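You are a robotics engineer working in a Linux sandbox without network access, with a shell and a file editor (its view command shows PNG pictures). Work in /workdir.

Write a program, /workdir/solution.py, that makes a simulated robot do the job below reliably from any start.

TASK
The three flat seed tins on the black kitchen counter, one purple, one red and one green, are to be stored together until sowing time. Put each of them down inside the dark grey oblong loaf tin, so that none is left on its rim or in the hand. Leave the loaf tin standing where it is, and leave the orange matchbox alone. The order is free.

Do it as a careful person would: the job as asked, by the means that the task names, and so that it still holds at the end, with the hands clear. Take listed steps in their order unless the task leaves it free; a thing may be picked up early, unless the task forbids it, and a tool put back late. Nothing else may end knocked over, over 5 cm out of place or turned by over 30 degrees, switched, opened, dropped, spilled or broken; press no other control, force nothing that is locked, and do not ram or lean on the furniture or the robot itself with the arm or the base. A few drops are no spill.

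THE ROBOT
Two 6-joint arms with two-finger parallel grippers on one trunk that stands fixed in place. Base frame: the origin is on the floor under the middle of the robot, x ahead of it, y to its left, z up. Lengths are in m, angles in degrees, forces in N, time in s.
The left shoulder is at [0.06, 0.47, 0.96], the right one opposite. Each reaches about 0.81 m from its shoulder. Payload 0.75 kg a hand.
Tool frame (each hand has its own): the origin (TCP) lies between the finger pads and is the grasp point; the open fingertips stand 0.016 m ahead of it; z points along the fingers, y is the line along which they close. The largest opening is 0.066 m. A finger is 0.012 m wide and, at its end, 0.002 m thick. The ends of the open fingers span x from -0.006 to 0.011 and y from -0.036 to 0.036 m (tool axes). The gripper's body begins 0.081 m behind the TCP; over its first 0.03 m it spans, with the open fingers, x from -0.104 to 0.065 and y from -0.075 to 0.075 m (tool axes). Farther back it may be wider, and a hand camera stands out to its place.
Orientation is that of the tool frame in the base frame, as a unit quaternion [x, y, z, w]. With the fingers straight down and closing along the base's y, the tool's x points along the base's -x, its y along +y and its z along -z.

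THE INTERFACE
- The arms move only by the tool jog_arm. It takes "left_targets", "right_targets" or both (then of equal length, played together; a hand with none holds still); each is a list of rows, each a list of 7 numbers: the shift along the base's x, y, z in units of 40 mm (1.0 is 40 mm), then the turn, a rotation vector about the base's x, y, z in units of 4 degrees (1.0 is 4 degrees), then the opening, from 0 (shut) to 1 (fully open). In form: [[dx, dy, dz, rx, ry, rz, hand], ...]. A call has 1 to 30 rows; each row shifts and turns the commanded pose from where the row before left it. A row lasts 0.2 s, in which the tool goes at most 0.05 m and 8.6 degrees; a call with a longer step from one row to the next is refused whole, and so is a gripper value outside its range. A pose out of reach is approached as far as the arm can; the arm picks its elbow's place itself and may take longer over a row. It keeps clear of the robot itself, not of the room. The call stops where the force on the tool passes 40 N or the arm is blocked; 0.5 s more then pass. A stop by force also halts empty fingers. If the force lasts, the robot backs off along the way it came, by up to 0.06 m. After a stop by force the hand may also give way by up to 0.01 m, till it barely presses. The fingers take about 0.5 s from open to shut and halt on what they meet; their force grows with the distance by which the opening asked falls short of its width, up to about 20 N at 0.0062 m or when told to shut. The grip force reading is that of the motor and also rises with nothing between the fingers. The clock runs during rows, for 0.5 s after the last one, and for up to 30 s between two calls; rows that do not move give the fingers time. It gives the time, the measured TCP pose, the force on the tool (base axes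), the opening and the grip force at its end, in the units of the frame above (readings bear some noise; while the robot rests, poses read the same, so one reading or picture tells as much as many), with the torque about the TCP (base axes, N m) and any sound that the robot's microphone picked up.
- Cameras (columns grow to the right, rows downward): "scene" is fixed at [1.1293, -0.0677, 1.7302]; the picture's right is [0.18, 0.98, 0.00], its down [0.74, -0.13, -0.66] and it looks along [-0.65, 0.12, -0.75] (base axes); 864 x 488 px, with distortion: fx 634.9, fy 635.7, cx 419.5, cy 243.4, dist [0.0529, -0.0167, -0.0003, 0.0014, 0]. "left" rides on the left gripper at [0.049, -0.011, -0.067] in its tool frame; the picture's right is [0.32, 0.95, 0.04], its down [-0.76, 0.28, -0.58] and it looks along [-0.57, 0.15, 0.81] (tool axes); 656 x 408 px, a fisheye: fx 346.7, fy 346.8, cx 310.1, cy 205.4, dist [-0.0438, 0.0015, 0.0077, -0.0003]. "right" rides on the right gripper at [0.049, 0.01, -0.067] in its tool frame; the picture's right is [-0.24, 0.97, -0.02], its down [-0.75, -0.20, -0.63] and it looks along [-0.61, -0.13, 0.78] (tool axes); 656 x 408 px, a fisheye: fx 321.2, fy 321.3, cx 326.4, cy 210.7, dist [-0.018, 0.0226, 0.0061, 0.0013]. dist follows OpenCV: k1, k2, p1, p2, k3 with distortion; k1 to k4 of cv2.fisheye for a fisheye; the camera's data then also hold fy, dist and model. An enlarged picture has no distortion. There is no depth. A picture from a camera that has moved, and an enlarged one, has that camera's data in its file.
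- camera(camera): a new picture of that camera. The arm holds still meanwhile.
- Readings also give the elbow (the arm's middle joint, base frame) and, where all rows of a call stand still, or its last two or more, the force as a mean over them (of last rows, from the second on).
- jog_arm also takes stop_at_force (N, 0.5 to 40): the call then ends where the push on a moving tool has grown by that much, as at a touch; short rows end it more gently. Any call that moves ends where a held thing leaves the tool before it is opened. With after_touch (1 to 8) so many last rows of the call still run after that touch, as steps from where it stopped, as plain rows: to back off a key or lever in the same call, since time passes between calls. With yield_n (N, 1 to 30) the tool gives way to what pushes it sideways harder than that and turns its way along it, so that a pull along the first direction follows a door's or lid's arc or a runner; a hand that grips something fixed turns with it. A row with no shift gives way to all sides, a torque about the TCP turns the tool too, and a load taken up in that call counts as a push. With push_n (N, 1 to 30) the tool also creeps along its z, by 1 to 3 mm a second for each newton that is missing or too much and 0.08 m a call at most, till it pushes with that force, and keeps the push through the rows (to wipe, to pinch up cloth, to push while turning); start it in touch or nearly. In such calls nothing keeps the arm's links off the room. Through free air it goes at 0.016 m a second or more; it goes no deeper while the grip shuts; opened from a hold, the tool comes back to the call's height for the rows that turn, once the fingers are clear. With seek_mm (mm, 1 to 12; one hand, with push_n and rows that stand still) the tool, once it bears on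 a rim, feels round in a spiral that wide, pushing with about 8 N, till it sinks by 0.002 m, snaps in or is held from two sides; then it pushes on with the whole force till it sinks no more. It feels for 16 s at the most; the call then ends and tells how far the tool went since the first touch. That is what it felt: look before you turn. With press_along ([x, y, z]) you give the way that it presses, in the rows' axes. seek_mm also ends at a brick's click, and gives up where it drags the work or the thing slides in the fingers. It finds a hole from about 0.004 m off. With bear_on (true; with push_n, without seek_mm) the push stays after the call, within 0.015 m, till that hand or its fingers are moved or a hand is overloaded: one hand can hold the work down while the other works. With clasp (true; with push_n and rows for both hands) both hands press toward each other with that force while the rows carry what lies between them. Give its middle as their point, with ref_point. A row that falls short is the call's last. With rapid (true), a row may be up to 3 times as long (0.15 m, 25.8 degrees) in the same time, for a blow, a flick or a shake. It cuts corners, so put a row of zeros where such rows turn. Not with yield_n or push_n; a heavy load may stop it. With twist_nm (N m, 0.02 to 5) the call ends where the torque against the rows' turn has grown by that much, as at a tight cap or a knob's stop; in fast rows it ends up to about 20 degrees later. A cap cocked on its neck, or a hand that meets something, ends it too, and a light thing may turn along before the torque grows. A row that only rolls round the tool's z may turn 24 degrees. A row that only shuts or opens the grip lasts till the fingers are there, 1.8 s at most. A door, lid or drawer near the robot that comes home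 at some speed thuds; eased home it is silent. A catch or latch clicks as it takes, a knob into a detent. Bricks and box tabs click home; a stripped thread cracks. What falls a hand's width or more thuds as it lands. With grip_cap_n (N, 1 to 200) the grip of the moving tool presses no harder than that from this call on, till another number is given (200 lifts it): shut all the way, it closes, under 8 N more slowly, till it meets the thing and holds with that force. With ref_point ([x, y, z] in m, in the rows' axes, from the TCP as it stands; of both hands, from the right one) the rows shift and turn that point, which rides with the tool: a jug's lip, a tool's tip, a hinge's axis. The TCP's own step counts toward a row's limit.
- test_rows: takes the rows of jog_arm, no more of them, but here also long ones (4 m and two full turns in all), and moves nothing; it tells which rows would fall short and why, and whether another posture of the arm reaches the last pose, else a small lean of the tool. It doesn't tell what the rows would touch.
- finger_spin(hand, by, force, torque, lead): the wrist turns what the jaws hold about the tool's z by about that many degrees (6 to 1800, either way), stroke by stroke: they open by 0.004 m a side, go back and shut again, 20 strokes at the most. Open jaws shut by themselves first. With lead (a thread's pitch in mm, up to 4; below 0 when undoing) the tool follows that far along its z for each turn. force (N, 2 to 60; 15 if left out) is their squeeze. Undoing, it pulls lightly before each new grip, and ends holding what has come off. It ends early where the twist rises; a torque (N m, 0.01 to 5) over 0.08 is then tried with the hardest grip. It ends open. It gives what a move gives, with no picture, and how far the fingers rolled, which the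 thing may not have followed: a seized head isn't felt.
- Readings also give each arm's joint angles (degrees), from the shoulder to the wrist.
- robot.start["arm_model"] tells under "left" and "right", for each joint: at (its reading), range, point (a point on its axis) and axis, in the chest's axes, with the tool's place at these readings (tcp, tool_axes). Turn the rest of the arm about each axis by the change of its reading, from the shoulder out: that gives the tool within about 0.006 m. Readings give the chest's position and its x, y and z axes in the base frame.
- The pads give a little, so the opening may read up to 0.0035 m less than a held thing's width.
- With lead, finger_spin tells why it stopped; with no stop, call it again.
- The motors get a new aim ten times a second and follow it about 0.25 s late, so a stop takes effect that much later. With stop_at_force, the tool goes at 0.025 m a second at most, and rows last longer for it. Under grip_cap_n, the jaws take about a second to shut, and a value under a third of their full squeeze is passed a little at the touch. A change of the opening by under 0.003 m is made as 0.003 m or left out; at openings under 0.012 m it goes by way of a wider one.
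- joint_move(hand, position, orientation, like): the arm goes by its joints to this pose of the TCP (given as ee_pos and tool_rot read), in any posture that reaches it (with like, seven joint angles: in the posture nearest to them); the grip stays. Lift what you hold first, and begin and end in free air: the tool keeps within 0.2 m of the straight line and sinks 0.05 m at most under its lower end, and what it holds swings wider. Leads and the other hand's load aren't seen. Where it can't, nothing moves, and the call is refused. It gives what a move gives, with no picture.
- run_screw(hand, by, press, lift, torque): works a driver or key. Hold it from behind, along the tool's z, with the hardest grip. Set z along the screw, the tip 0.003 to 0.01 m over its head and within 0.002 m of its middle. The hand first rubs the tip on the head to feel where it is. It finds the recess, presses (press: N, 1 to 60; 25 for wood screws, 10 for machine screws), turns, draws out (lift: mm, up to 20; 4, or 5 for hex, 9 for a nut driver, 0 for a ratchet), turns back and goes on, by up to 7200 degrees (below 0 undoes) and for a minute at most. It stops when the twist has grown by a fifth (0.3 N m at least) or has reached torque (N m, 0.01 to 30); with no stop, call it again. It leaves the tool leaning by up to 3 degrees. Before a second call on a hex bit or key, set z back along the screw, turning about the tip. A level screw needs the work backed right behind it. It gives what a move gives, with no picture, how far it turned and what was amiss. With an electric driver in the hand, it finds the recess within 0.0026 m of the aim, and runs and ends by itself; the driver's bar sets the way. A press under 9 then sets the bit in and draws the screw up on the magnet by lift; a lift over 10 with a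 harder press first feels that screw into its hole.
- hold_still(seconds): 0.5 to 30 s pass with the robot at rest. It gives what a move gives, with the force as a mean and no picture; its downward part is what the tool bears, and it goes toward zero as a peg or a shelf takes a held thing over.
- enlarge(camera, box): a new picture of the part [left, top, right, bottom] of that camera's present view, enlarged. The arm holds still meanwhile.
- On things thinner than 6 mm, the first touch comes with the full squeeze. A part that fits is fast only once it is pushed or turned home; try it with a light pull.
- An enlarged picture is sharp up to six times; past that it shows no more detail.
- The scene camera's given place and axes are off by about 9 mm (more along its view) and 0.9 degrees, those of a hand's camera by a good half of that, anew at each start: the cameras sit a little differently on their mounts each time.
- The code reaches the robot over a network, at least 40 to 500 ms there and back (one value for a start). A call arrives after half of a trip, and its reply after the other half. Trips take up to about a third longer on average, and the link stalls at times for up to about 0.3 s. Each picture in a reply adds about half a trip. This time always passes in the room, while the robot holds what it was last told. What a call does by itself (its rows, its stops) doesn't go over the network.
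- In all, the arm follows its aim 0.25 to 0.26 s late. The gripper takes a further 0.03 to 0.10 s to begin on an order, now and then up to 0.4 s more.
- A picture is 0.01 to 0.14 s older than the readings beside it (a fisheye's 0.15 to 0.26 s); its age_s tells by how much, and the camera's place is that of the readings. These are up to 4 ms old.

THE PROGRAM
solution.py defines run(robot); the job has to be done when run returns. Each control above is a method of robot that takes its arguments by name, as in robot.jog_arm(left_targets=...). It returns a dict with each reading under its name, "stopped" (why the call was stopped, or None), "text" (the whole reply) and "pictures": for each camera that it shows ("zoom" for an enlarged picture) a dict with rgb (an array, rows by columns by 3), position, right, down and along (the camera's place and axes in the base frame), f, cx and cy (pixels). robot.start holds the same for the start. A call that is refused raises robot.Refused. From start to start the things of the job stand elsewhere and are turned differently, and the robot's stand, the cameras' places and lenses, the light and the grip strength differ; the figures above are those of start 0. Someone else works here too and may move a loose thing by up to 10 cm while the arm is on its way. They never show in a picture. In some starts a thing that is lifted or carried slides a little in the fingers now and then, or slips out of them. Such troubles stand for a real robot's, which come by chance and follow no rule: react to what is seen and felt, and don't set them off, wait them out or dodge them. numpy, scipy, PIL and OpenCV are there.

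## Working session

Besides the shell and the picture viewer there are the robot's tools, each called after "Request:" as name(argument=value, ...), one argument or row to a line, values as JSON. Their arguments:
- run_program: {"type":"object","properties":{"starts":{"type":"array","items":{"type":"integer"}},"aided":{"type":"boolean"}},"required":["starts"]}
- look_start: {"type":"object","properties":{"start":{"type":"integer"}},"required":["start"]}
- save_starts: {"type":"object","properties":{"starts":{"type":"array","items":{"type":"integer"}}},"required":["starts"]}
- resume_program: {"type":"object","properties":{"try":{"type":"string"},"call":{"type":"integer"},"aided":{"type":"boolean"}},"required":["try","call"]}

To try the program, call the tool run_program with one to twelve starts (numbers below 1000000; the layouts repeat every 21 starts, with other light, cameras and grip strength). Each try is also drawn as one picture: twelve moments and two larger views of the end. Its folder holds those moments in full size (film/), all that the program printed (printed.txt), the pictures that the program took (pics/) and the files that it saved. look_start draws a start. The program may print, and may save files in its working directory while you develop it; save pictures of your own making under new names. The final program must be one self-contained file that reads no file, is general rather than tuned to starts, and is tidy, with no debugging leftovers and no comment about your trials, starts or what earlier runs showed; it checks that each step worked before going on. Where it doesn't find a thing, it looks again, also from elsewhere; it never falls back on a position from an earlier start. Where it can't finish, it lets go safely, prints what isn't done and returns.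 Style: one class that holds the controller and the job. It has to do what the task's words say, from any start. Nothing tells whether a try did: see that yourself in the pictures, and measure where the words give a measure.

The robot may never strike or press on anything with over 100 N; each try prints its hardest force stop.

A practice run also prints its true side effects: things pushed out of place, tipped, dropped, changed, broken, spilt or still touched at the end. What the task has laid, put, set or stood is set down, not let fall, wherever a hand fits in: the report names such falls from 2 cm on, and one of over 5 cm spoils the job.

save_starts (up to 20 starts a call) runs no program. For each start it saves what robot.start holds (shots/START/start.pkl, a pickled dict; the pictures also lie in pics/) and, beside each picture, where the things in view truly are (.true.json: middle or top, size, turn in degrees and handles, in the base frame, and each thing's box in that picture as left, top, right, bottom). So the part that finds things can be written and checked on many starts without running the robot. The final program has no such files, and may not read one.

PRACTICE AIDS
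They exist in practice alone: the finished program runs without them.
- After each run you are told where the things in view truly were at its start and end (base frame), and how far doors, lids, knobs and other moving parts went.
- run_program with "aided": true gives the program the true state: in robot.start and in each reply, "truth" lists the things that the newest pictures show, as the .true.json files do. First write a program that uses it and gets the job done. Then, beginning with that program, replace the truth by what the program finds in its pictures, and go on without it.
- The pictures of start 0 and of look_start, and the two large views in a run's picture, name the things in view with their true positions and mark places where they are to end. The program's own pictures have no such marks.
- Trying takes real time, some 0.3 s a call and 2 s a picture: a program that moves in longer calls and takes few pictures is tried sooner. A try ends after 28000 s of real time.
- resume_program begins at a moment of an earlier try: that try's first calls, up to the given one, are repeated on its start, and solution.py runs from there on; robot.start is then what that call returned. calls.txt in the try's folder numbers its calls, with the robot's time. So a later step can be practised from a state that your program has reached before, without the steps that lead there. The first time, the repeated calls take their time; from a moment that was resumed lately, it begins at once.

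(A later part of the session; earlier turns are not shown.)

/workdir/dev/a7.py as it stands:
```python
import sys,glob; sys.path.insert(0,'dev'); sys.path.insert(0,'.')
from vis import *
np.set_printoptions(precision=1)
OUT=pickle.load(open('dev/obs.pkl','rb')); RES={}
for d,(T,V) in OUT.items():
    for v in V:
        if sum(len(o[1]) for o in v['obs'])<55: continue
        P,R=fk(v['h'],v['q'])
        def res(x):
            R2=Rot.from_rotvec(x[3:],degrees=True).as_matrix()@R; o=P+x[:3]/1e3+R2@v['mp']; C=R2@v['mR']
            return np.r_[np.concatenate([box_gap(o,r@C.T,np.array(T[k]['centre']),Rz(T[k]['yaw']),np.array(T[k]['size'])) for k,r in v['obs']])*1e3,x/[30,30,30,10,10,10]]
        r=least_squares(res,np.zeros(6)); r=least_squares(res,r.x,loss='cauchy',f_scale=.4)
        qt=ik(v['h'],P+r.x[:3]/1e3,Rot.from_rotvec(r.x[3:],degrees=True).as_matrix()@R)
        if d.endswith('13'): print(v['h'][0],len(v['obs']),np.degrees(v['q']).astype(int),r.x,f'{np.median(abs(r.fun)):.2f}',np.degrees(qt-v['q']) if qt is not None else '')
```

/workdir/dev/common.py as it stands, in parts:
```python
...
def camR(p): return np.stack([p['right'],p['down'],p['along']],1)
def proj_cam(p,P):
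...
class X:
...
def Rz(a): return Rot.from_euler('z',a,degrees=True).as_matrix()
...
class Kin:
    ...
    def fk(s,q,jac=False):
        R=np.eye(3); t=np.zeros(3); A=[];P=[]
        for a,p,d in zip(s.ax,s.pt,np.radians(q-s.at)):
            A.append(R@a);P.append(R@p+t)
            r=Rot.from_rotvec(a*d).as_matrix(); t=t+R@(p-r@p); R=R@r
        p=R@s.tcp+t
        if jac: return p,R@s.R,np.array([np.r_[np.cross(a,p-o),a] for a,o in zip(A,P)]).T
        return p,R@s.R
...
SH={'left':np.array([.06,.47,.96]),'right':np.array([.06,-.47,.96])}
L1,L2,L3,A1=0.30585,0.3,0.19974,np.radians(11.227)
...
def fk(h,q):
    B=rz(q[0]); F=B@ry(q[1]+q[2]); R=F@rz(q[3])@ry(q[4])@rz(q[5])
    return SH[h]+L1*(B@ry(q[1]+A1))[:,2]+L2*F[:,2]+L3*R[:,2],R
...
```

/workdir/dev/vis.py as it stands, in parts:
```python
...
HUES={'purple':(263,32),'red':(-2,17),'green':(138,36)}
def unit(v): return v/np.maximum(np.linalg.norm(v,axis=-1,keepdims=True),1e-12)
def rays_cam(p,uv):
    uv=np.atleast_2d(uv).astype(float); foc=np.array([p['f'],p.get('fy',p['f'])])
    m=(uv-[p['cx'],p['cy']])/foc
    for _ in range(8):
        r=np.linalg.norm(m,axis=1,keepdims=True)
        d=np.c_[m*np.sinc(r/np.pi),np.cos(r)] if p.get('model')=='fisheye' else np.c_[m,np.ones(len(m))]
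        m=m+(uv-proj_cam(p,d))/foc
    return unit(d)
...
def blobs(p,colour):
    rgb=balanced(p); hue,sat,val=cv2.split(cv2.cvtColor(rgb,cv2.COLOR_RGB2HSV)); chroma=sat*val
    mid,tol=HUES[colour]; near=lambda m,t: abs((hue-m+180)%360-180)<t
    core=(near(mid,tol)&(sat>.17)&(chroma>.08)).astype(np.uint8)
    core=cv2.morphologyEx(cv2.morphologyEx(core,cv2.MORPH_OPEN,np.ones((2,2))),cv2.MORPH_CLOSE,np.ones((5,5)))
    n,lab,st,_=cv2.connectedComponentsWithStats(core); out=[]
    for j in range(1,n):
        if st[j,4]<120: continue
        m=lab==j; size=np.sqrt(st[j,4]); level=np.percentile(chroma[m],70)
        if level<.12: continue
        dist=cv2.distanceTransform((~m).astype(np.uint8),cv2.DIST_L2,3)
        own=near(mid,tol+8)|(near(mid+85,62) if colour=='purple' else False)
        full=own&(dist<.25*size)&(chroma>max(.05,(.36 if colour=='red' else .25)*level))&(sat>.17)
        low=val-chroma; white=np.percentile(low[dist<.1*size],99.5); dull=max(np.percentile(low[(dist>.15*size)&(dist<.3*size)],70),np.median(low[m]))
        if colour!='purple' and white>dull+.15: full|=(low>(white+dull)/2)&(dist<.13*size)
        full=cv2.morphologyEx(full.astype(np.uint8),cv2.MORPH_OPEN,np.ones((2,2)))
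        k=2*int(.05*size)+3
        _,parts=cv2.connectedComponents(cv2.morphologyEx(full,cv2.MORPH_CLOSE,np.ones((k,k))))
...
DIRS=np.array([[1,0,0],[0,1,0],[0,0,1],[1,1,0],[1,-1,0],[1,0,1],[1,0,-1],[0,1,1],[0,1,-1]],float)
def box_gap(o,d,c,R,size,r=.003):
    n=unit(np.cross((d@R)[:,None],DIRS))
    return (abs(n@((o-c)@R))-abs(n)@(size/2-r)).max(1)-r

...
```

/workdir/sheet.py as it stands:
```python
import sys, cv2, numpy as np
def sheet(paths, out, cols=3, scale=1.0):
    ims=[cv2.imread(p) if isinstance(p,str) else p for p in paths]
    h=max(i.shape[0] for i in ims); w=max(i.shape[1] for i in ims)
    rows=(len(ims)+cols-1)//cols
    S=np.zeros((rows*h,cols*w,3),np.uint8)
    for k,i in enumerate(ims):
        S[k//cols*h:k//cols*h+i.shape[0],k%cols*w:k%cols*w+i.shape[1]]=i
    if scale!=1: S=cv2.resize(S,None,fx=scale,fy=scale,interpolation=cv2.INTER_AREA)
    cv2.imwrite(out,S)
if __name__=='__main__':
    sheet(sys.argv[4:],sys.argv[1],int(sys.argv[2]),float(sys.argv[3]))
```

```bash
cd /workdir; sed -i "s/        if d.endswith('13'): print.*/        RES.setdefault((d[-7:],v['h']),[]).append((v['q'],r.x,np.median(abs(r.fun)),v['qc']))/" dev/a7.py; cat >> dev/a7.py <<'E'
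def jac(h,q):
    P,R=fk(h,q); J=[]
    for j in range(6):
        P2,R2=fk(h,q+np.eye(6)[j]*1e-5); J.append(np.r_[P2-P,Rot.from_matrix(R2@R.T).as_rotvec()]/1e-5)
    return np.array(J).T,R
def loo(F,Y,lam):
    E=[]
    for i in range(len(Y)):
        A=np.concatenate([f for k,f in enumerate(F) if k!=i]); y=np.concatenate([f for k,f in enumerate(Y) if k!=i])
        E.append(Y[i]-F[i]@np.linalg.solve(A.T@A+lam*np.eye(A.shape[1]),A.T@y))
    return np.sqrt(np.mean(np.square(E),0))
for (d,h),V in RES.items():
    JR=[jac(h,v[0]) for v in V]; X=np.array([v[1] for v in V]); I=np.eye(3)
    print(d,h,len(V),'mean',X.mean(0),'sd',X.std(0))
    print('    rot  J',loo([np.c_[I,J[3:]] for J,R in JR],X[:,3:],.1),'tool',loo([np.c_[I,R] for J,R in JR],X[:,3:],.1),'both',loo([np.c_[I,J[3:],R] for J,R in JR],X[:,3:],.1),
      ' pos J',loo([np.c_[I,J[:3]*3] for J,R in JR],X[:,:3],.1),'tool',loo([np.c_[I,R] for J,R in JR],X[:,:3],.1),'both',loo([np.c_[I,J[:3]*3,R] for J,R in JR],X[:,:3],.1))
E
python3 dev/a7.py | sed 's/  */ /g'
```

```text
start13 left 17 mean [ 0.8 -0.3 1.8 5.3 -2.4 6.6] sd [2.7 3.8 4. 1.9 2. 1. ]
 rot J [1.7 1.1 0.9] tool [1.8 1.2 1.1] both [1.7 0.9 0.9] pos J [2.1 4. 3.1] tool [2.5 4.2 4.4] both [2.3 4.2 3.1]
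start13 right 22 mean [ 3.4 1.4 3.3 -3.4 -1.3 0.3] sd [3.3 3.8 3. 1.4 1.3 1. ]
 rot J [1.6 1.1 0.9] tool [1.5 1.4 1.1] both [1.5 1.1 1. ] pos J [3.7 3.8 2.5] tool [3.4 3.7 3.2] both [3.7 3.7 2.5]
start17 left 20 mean [-3.2 -0.5 5.8 0.1 0.1 2.3] sd [2.8 2.8 2.5 0.7 1. 0.4]
 rot J [0.6 1.1 0.5] tool [0.6 1. 0.5] both [0.6 0.9 0.5] pos J [2.9 2.8 2.7] tool [2.3 2.3 2.7] both [2.4 2.5 2.7]
start17 right 22 mean [-1.9 2.9 5.1 -1.6 0. 0.8] sd [1.9 3.5 3.9 1.1 0.9 0.3]
 rot J [1.2 1. 0.3] tool [1.3 0.9 0.4] both [1.3 0.9 0.4] pos J [1.6 3.3 2.6] tool [1.9 3.6 4.3] both [1.8 3.5 2.7]
_start2 left 22 mean [-1.5 0.8 3. -0. -0. -0.4] sd [3. 2.4 2.8 0.9 1.2 0.4]
 rot J [0.9 1.1 0.5] tool [1. 1.2 0.5] both [0.9 1.1 0.5] pos J [2.8 1.8 3.2] tool [2.7 2.4 2.8] both [2.7 2.2 3.1]
_start2 right 20 mean [ 3.1 10.3 -16.2 -1.6 -2.8 -0.7] sd [ 9.6 53.6 36.2 6.6 3.2 1.8]
 rot J [6.9 3.3 2.1] tool [7.1 3.7 1.8] both [7.2 3.8 2. ] pos J [10.9 57. 38.1] tool [ 9.9 56.9 38.3] both [13.7 57. 38.6]
_start5 left 20 mean [ 6.3 3.3 3.3 -2.3 2.6 -4.1] sd [25.4 16.9 11. 4. 7.8 3.7]
 rot J [4.3 8.5 4. ] tool [4.4 8.4 3.9] both [4.5 8.5 4. ] pos J [26.7 16.9 12.4] tool [27.9 16.3 12.4] both [27.4 16.2 13.5]
_start5 right 22 mean [-2.5 6.3 5.8 3.1 -0.2 -4.4] sd [4.9 9.2 4.5 2.9 1.6 0.7]
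 rot J [3.2 1.7 0.6] tool [3.3 1.9 0.7] both [3.4 1.8 0.6] pos J [4.2 9.3 4.8] tool [4.6 9.3 4.8] both [4.4 9.6 4.5]
```

```bash
cd /workdir; cat > dev/a8.py <<'E'
import sys,glob; sys.path.insert(0,'dev'); sys.path.insert(0,'.')
from vis import *
np.set_printoptions(precision=1)
OUT=pickle.load(open('dev/obs.pkl','rb'))
def jac(h,q):
    P,R=fk(h,q); J=[]
    for j in range(6):
        P2,R2=fk(h,q+np.eye(6)[j]*1e-5); J.append(np.r_[P2-P,Rot.from_matrix(R2@R.T).as_rotvec()]/1e-5)
    return np.array(J).T
def rv(v): return cv2.Rodrigues(np.radians(v))[0]
I=np.eye(3);Z=np.zeros((3,3))
from scipy.linalg import block_diag as bd
for d,(T,V) in OUT.items():
  for h in ('left','right'):
    W=[]
    for v in V:
        if v['h']!=h: continue
        P,R=fk(h,v['q'])
        def res(x,obs):
            R2=rv(x[3:6])@R; o=P+x[:3]/1e3+R2@v['mp']; C=R2@v['mR']
            return np.concatenate([box_gap(o,r@C.T,np.array(T[k]['centre']),Rz(T[k]['yaw']),np.array(T[k]['size'])+x[6:]/1e3) for k,r in obs])*1e3
        obs=[]
        for ob in v['obs']:
            if len(ob[1])<55: continue
            f=lambda x:np.r_[res(np.r_[x,0,0,0],[ob]),x/[30,30,30,10,10,10]]
            r=least_squares(f,np.zeros(6)); r=least_squares(f,r.x,loss='cauchy',f_scale=.4)
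            if abs(r.x[:3]).max()<25 and np.mean(abs(r.fun)<.8)>.8: obs.append(ob); x0=r.x
        if not obs: continue
        r=least_squares(lambda x:np.r_[res(x,obs),x[6:]*10],np.r_[x0,0,0,0],loss='cauchy',f_scale=.4)
        f0=res(r.x,obs); A=np.array([(res(r.x+e*1e-3,obs)-f0)/1e-3 for e in np.eye(9)]).T; k=abs(f0)<1
        W.append((A[k]/1.,(A@r.x-f0)[k]/1.,jac(h,v['q']),R,v))
    models={'const':lambda J,R,v:np.eye(6),
     'J':lambda J,R,v:np.c_[np.eye(6),J*np.r_[[17.45]*3,[1]*3][:,None]*.3],
     'Jsep':lambda J,R,v:np.c_[np.eye(6),bd(J[:3]*5,J[3:])],
     'JsepOnly':lambda J,R,v:bd(J[:3]*5,J[3:]),
     'Jsep+tool':lambda J,R,v:np.c_[np.eye(6),bd(J[:3]*5,J[3:]),bd(R,R)],
     'Jsep+tool+sag':lambda J,R,v:np.c_[np.eye(6),bd(J[:3]*5,J[3:]),bd(R,R),(J*np.r_[[17.45]*3,[1]*3][:,None]*J[2])[:,1:5]],
     'Jsep+tool+lag':lambda J,R,v:np.c_[np.eye(6),bd(J[:3]*5,J[3:]),bd(R,R),(J*np.r_[[17.45]*3,[1]*3][:,None]*np.degrees(v['qc']-v['q']))*.1],
     }
    print(d[-7:],h,len(W))
    for name,m in models.items():
        F=[bd(m(*w[2:]),I*.1) for w in W]; E=[]
        for i in range(len(W)+1):
            A=np.concatenate([w[0]@f for k,(w,f) in enumerate(zip(W,F)) if k!=i]); y=np.concatenate([w[1] for k,w in enumerate(W) if k!=i])
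            th=np.linalg.solve(A.T@A+.2*np.eye(A.shape[1]),A.T@y)
            if i==len(W): break
            a=W[i][0][:,[0,1,2,5]]; E.append(np.linalg.lstsq(a,W[i][1]-W[i][0]@F[i]@th,rcond=None)[0])
        print('   ',name,np.sqrt(np.mean(np.square(E),0)),th[:-3] if name in('const','JsepOnly') else '')
E
python3 dev/a8.py | sed 's/  */ /g'
```

```text
start13 left 17
 const [5.7 4.5 8.2 2.3] [ 4.7 3.6 0.6 4.4 -1.4 4.5]
 J [2.4 1.6 1.8 0.8] 
 Jsep [2.4 1.6 2. 0.8] 
 JsepOnly [1.9 1.7 2.2 1. ] [-6.8 -4.4 5.1 21.7 -6.6 0. -0.3 -1. -1. 4.7 2.2 -6.3]
 Jsep+tool [2.8 1.2 1.8 0.7] 
 Jsep+tool+sag [2.8 1.1 2.1 0.7] 
 Jsep+tool+lag [2.7 1. 1.5 0.7] 
start13 right 21
 const [2.9 3.3 6.1 0.9] [-2.1 9. 5.4 -5.9 -3.5 0.3]
 J [1.3 1.6 2. 0.8] 
 Jsep [1.3 1.7 2.2 0.7] 
 JsepOnly [1.3 1.8 1.8 0.7] [ 5.1 -0.2 -1.8 -12.1 -0.9 0. 1. -0.4 -0.4 -4. 0.8 0.6]
 Jsep+tool [1.3 2.2 2.6 0.7] 
 Jsep+tool+sag [1.3 1.9 2. 0.7] 
 Jsep+tool+lag [1.4 1.5 2. 0.5] 
start17 left 20
 const [1.2 1.3 1.8 0.2] [ 0.4 -0.9 4.3 0.1 0.8 2.1]
 J [0.9 1. 1.3 0.3] 
 Jsep [0.8 1. 1.3 0.3] 
 JsepOnly [1. 1. 1.4 0.4] [ 0.9 -1.2 -0.3 -3.1 0.4 0. -0.1 0.1 0.1 -0.1 -0.2 -2.5]
 Jsep+tool [0.6 0.7 0.9 0.2] 
 Jsep+tool+sag [0.5 0.7 0.9 0.2] 
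 Jsep+tool+lag [0.6 0.7 1.2 0.2] 
start17 right 22
 const [1.1 1.3 1.7 0.3] [-0.2 1. 3.6 -1. 0.1 1.1]
 J [1.1 1.3 1.4 0.3] 
 Jsep [1.2 1.3 1.6 0.3] 
 JsepOnly [1.2 1.4 1.2 0.3] [-0.5 1.3 -3.8 0.6 3.5 0. 0.2 0.2 0.2 -0.2 0.2 -1.1]
 Jsep+tool [0.9 0.9 1.2 0.3] 
 Jsep+tool+sag [0.9 0.9 1.4 0.3] 
 Jsep+tool+lag [0.9 1. 1.3 0.3] 
_start2 left 22
 const [1.1 0.5 0.8 0.3] [-0.1 0.2 4. 0.3 0.4 -0.6]
 J [0.8 0.7 0.9 0.2] 
 Jsep [0.8 0.7 0.9 0.2] 
 JsepOnly [0.9 0.7 0.7 0.3] [ 0.5 -1.7 0.1 -1.3 0.6 0. 0.2 -0. -0. 0. -0.1 0.9]
 Jsep+tool [0.5 0.4 0.6 0.2] 
 Jsep+tool+sag [0.5 0.3 0.6 0.2] 
 Jsep+tool+lag [0.5 0.4 0.7 0.2] 
_start2 right 14
 const [ 5.8 10.8 5.4 2.6] [ 0.5 -0.1 1.8 -5.2 -4.1 0.5]
 J [1.7 1.2 1.4 0.2] 
 Jsep [1.5 1.2 1.3 0.2] 
 JsepOnly [2.2 1.4 2.6 0.3] [ 4.7 -1.4 1.7 -14.3 -3.6 0. 1.3 -0.1 -0.1 -4.9 1. 1.6]
 Jsep+tool [1.6 1.3 1.5 0.3] 
 Jsep+tool+sag [1.5 1.3 1.5 0.3] 
 Jsep+tool+lag [1.5 1.1 1.4 0.2] 
_start5 left 11
 const [3.2 3.5 4.6 1.7] [ 6.1 5.2 4.9 -3.1 3. -2.4]
 J [1.1 1.7 1.8 0.5] 
 Jsep [1.3 1.8 1.9 0.5] 
 JsepOnly [2. 2.3 1.6 1. ] [ 2.5 -0.4 -2.6 -6.6 3.5 0. 0.5 1.1 1.1 -1.8 -2.7 2.5]
 Jsep+tool [1.1 2.2 2.2 0.5] 
 Jsep+tool+sag [1.1 1.9 2.3 0.5] 
 Jsep+tool+lag [1.2 2.3 2.9 0.5] 
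_start5 right 20
 const [4.4 2.6 3.8 1.1] [ 1.4 0.9 0.1 5.4 -0.2 -4.7]
 J [1.4 1.4 1.3 0.5] 
 Jsep [1.6 1.4 1.7 0.5] 
 JsepOnly [1.7 2.3 1.8 0.6] [-0.1 0.6 -3.5 5.4 0.7 0. -0.8 1.3 1.3 2.2 -5.2 4.1]
 Jsep+tool [1.3 1.4 1.1 0.5] 
 Jsep+tool+sag [1.3 1.4 1.1 0.5] 
 Jsep+tool+lag [1.4 1.5 1.2 0.5] 
```

```bash
cd /workdir; cat > dev/a9.py <<'E'
import sys,glob,json; sys.path.insert(0,'dev'); sys.path.insert(0,'.')
from vis import *
from sheet import sheet
np.set_printoptions(precision=1)
for i in (0,2,5,8,9):
    t=[x for x in json.load(open(f'shots/{i}/pics/000_scene.true.json'))['things'] if x['name']=='loaf tin']; print(t[0]['size'],t[1]['size'],t[0]['top'][2],t[1]['foot_top_z'])
def rv(v): return cv2.Rodrigues(np.radians(v))[0]
def ring(L,W,r,z):
    a=np.linspace(0,np.pi/2,5); P=[]
    for k,(sx,sy) in enumerate(((1,1),(-1,1),(-1,-1),(1,-1))):
        P+=[[sx*(L/2-r)+r*np.cos(b+k*np.pi/2),sy*(W/2-r)+r*np.sin(b+k*np.pi/2),z] for b in a]
    P=np.array(P+P[:1]); s=np.r_[0,np.cumsum(np.linalg.norm(np.diff(P,axis=0),axis=1))]; t=np.linspace(0,s[-1],120,endpoint=False)
    return np.array([np.interp(t,s,P[:,k]) for k in range(3)]).T
ims=[]
for d in sorted(glob.glob('runs/007*')):
    L=pickle.load(open(d+'/log.pkl','rb')); T=[t for t in L[0][1]['truth'] if t['name']=='seed tin']; lf=[t for t in L[0][1]['truth'] if t['name']=='loaf tin'][1]
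    Zs=[r['pictures']['zoom'] for t,r in L if t=='zoom']; obs=[]
    for k,c in enumerate(HUES):
        b=max(blobs(Zs[k+1],c),key=lambda b:b['area']); obs.append(rays_cam(Zs[k+1],b['uv']))
    p=Zs[0]
    def res(x): return np.r_[np.concatenate([box_gap(p['position']+x[:3]/1e3,r@(rv(x[3:6])@camR(p)).T,np.array(t['centre']),Rz(t['yaw']),np.array(t['size'])+x[6:9]/1e3,.003+x[9]/1e3) for r,t in zip(obs,T)])*1e3,x/[9,9,9,.9,.9,.9,1,1,1,1]]
    r=least_squares(res,np.zeros(10)); r=least_squares(res,r.x,loss='cauchy',f_scale=.5); x=r.x; print(x,np.median(abs(r.fun)))
    o=p['position']+x[:3]/1e3; C=rv(x[3:6])@camR(p); im=(255*(p['rgb'][...,::-1]/255)**.6).astype(np.uint8).copy()
    l,w,h=lf['size']; rho=.0055
    P=ring(l-2*rho,w-2*rho,.013,h/2-rho)@Rz(lf['yaw']).T+lf['centre']; n=unit(np.cross(np.roll(P,-1,0)-np.roll(P,1,0),P-o))
    for Q,col in ((P+rho*n,(0,255,255)),(P-rho*n,(0,255,255)),(ring(l-.046,w-.046,.004,-h/2+.004)@Rz(lf['yaw']).T+lf['centre'],(0,0,255))):
        for u in proj_cam(p,(Q-o)@C): cv2.circle(im,(int(u[0]+.5),int(u[1]+.5)),1,col,-1)
    ims.append(im[:,200:660])
sheet(ims,'pics/a.png',4)
E
python3 dev/a9.py
```

```text
[0.214, 0.089] [0.26, 0.135, 0.074] 0.911 [0.907, 0.981]
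[0.199, 0.083] [0.242, 0.126, 0.072] 0.919 [0.914, 0.986]
[0.22, 0.092] [0.267, 0.139, 0.066] 0.92 [0.916, 0.982]
[0.223, 0.093] [0.27, 0.141, 0.066] 0.923 [0.919, 0.985]
[0.192, 0.08] [0.233, 0.121, 0.067] 0.917 [0.914, 0.98]
[ 2.8 -2.6  2.6  0.6  0.1 -0.8  0.4  0.1 -0.   2.6] 0.09131299589369701
[  2.4 -13.6 -14.1   1.2   0.2  -0.4  -0.   -0.3   0.6   2.8] 0.06623284112107844
[-2.   4.4  1.   0.4 -0.3  0.8  0.1 -0.3 -0.   2.4] 0.08535272356773212Traceback (most recent call last):
  File "/workdir/dev/a9.py", line 19, in <module>
    b=max(blobs(Zs[k+1],c),key=lambda b:b['area']); obs.append(rays_cam(Zs[k+1],b['uv']))
ValueError: max() iterable argument is empty
```

View /workdir/pics/a.png

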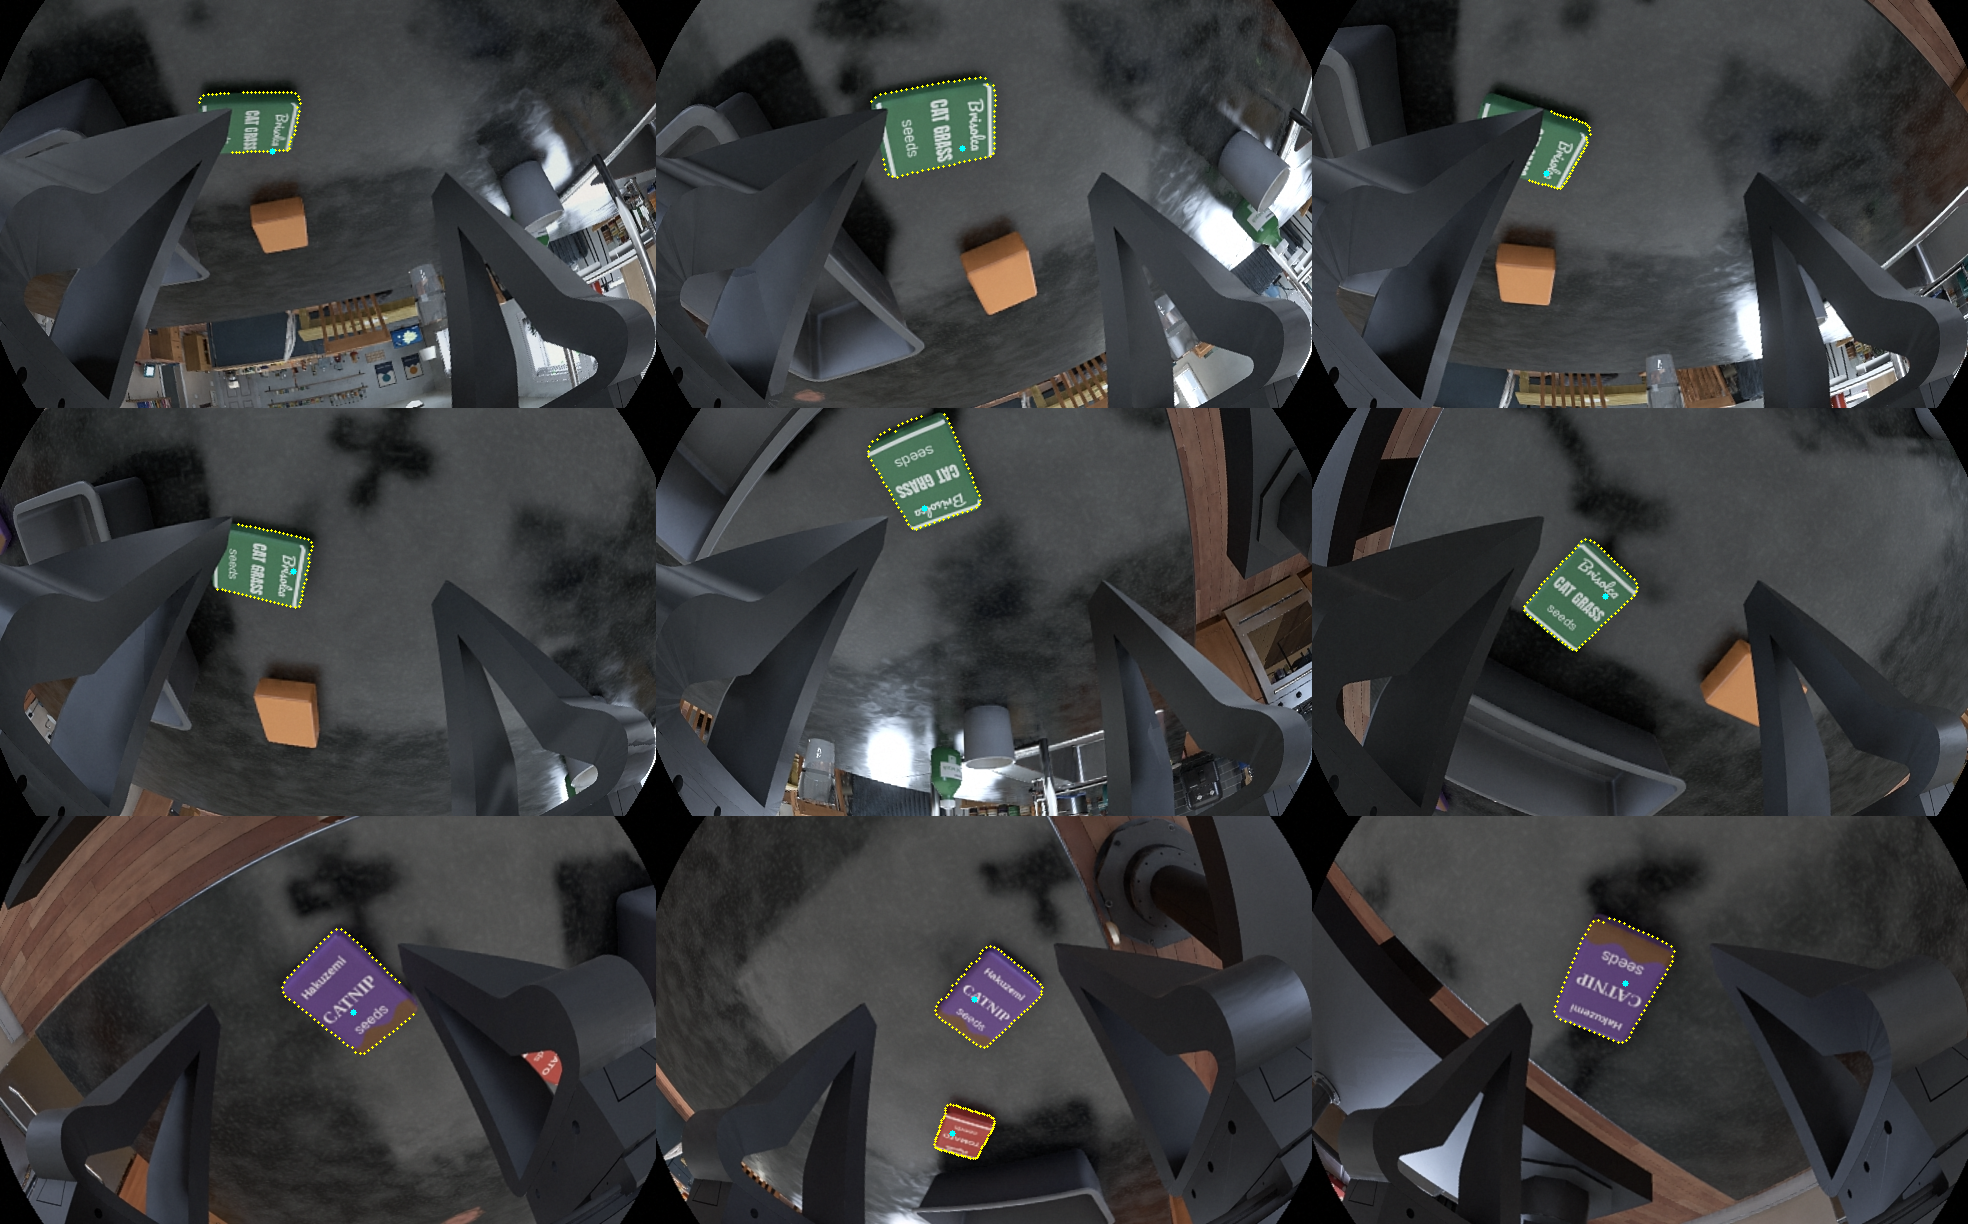

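```bash
cd /workdir; sed -i 's/if level<.12/if level<.085/; s/(chroma>.08)/(chroma>.065)/; s/def box_gap(o,d,c,R,size,r=.003)/def box_gap(o,d,c,R,size,r=.0055)/' dev/vis.py; python3 dev/a9.py | tail -1 && python3 dev/a8.py | sed 's/  */ /g' | grep -v -e Only -e const -e lag -e "Jsep " | paste - - - -
```

```text
[23.5 -2.1  7.5  0.3 -0.4  0.3 -0.5  0.3  0.2  2.4] 0.07778716479687163
start13 left 17	 J [1.9 1.7 1.5 0.8] 	 Jsep+tool [2. 1.3 1.5 0.7] 	 Jsep+tool+sag [1.8 1.1 2. 0.7] 
start13 right 20	 J [1.3 1.7 2. 0.8] 	 Jsep+tool [1.3 2.3 2.6 0.7] 	 Jsep+tool+sag [1.3 1.9 1.8 0.8] 
start17 left 20	 J [0.6 0.9 1.2 0.3] 	 Jsep+tool [0.7 0.7 1.1 0.2] 	 Jsep+tool+sag [0.6 0.6 1. 0.2] 
start17 right 22	 J [1.1 1.4 1.3 0.3] 	 Jsep+tool [0.9 0.9 1.1 0.3] 	 Jsep+tool+sag [0.9 0.9 1.3 0.3] 
_start2 left 22	 J [0.7 0.5 1. 0.2] 	 Jsep+tool [0.5 0.5 0.8 0.2] 	 Jsep+tool+sag [0.5 0.5 0.9 0.2] 
_start2 right 14	 J [1.6 0.9 1.4 0.3] 	 Jsep+tool [1.3 1. 1.2 0.2] 	 Jsep+tool+sag [1.3 1. 1.2 0.3] 
_start5 left 11	 J [0.8 2. 1.8 0.5] 	 Jsep+tool [0.5 2. 1.7 0.6] 	 Jsep+tool+sag [0.6 1.9 2. 0.6] 
_start5 right 20	 J [1.1 1.3 0.8 0.5] 	 Jsep+tool [1.1 1.1 0.9 0.4] 	 Jsep+tool+sag [1.2 1.1 0.9 0.4] 
```

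View /workdir/pics/a.png

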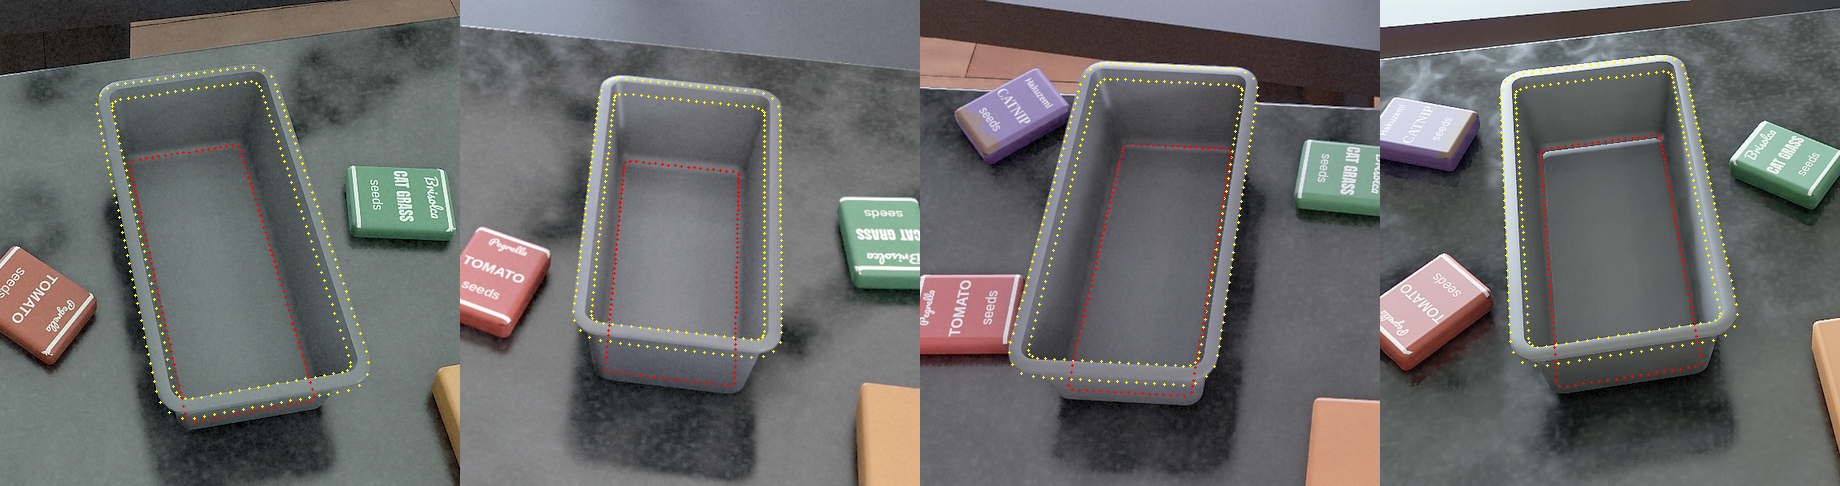

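```bash
cd /workdir; python3 dev/a4.py >/dev/null; python3 - <<'E'
s=open('dev/a8.py').read()
s=s[:s.index("    models=")]
s=s.replace("W.append((A[k]/1.,(A@r.x-f0)[k]/1.,jac(h,v['q']),R,v))","""B=A[k][:,:6]; C=np.linalg.inv(B.T@B/1.0)+np.diag([.8]*3+[.2]*3)**2; W.append((np.linalg.cholesky(np.linalg.inv(C)).T,r.x[:6],P,R,v))""")
s+='''
    def err(th,w):
        q=w[4]['q']; F=fk(h,q); r=np.linalg.norm((F[0]-SH[h])[:2])
        dq=th[:6]+np.r_[0,th[12]*(np.sin(q[1]+A1)-.5),0,0,th[13]*np.sin(q[1]+q[2]+q[4]),0]+th[19:25]*(q-[0,.4,.9,0,1.6,0])+th[25:31]*np.tanh(np.degrees(w[4]['qc']-q)*3+[0,3.5,1,0,0,0])
        p,R=fk(h,q+np.radians(dq)); p=p+th[6:9]/1e3+R@th[9:12]/1e3; R=rv(np.r_[th[14:16],0])@R@rv(th[16:19])
        return np.r_[(p-w[2])*1e3,np.degrees(cv2.Rodrigues(R@w[3].T)[0][:,0])]-w[1]
    print(d[-7:],h,len(W),end=' ')
    base=np.r_[2,2,2,4,4,4,15,15,15,np.zeros(22)]; o=[]
    for name,idx,sd in (('base',[],0),('tool',[9,10,11],3),('sag',[12,13],1),('btilt',[14,15],2),('trot',[16,17],1),('gain',range(19,25),1),('lash',range(25,31),.2)):
        sg=base.copy(); sg[list(idx)]=sd
        r=least_squares(lambda z:np.r_[np.concatenate([w[0]@err(z*sg,w) for w in W]),z],np.zeros(31),loss='soft_l1',f_scale=2)
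        print(name,round(2*r.cost),(r.x*sg)[list(idx)] if sd else (r.x*sg)[:9],end=' ')
    print()
'''
open('dev/a10.py','w').write(s)
E
python3 dev/a10.py | sed 's/  */ /g'
```

```text
start13 left 17 base 113 [-2.2 -0. -0.3 5.4 2.2 -7.8 11.5 -2.8 -2.4] tool 89 [-1. -0.3 -4.7] sag 108 [0.1 0.9] btilt 104 [1. 0.8] trot 105 [ 0. -0.4] gain 79 [-0.8 -0.5 -0.7 -1.7 -0.8 -0.3] lash 91 [-0.1 -0.1 -0.2 -0.3 -0.1 -0.4] 
start13 right 21 base 146 [ 1.4 -0.5 -1.2 -3.8 1.7 0.9 3.8 4.6 -9.9] tool 130 [-1.1 -0.1 -0.6] sag 138 [0.4 0.7] btilt 141 [-0.6 -0.4] trot 144 [ 0.2 -0. ] gain 104 [-1. -0.7 -0.6 -0.8 -0.9 -0.3] lash 118 [-0.3 -0. -0.1 -0.1 -0.1 -0.6] 
start17 left 20 base 72 [-0. 0.1 -0.4 -0.4 0.5 -2.2 1.5 0.8 1.7] tool 60 [-1.1 0.5 -1. ] sag 71 [0. 0.3] btilt 69 [0.3 0.4] trot 69 [-0.1 -0.2] gain 58 [-0.4 -0.4 -0.6 -1.1 -0.5 -0. ] lash 67 [ 0. -0. 0. -0.1 0. 0. ] 
start17 right 22 base 80 [-0.3 0.3 -0.6 -0.3 0.9 -1.4 -0.9 3.7 0.9] tool 55 [-1.6 0.5 -2. ] sag 77 [0.2 0.4] btilt 80 [-0. -0.] trot 76 [ 0. -0.2] gain 67 [-0.7 -0.5 -0.6 -0.7 -0.6 -0. ] lash 75 [-0. -0. -0. -0.1 -0. -0.1] 
_start2 left 22 base 91 [ 0.4 0. -1.3 -0.1 2. 0.8 1.3 -5.3 -5.6] tool 41 [-2.1 -0.1 0.1] sag 91 [ 0.1 -0. ] btilt 91 [-0. 0.1] trot 64 [-0.1 -0.6] gain 48 [-0.7 -1.1 -1.3 -1.1 -0.7 0. ] lash 80 [-0.1 -0.1 -0.2 -0. 0.1 -0.1] 
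_start2 right 13 base 42 [ 1.7 0.3 -0.1 -4.8 1.2 1.9 6.5 5.3 1.4] tool 38 [-0.2 -1.2 -0.1] sag 42 [ 0. -0.] btilt 39 [-0.5 -0.3] trot 36 [ 0.4 -0. ] gain 41 [ 0. 0.3 0.2 -0.2 0.2 -0. ] lash 40 [-0. 0. 0. -0.1 0. -0. ] 
_start5 left 11 base 49 [-0.1 0.8 -0.5 -1.6 -0.1 2.4 2.2 6.1 8.3] tool 38 [-1.5 -0.1 -3. ] sag 48 [-0.1 0.4] btilt 46 [0.8 0.4] trot 46 [-0.1 -0.4] gain 35 [-0.4 -0.1 -0.4 -1.5 -0.4 0.2] lash 41 [ 0. 0. 0. -0.2 -0.1 0.1] 
_start5 right 18 base 74 [-0.6 0.2 -0.8 1.9 -1.9 4.2 -7.8 -0.8 0.4] tool 55 [-1.4 -0.6 -0.3] sag 73 [0.1 0.3] btilt 74 [-0.1 0.2] trot 66 [ 0.2 -0.1] gain 64 [-0.2 -0.3 -0.6 -0.8 -0.4 0.1] lash 73 [ 0. -0. -0.1 -0. -0. 0.1] 
```

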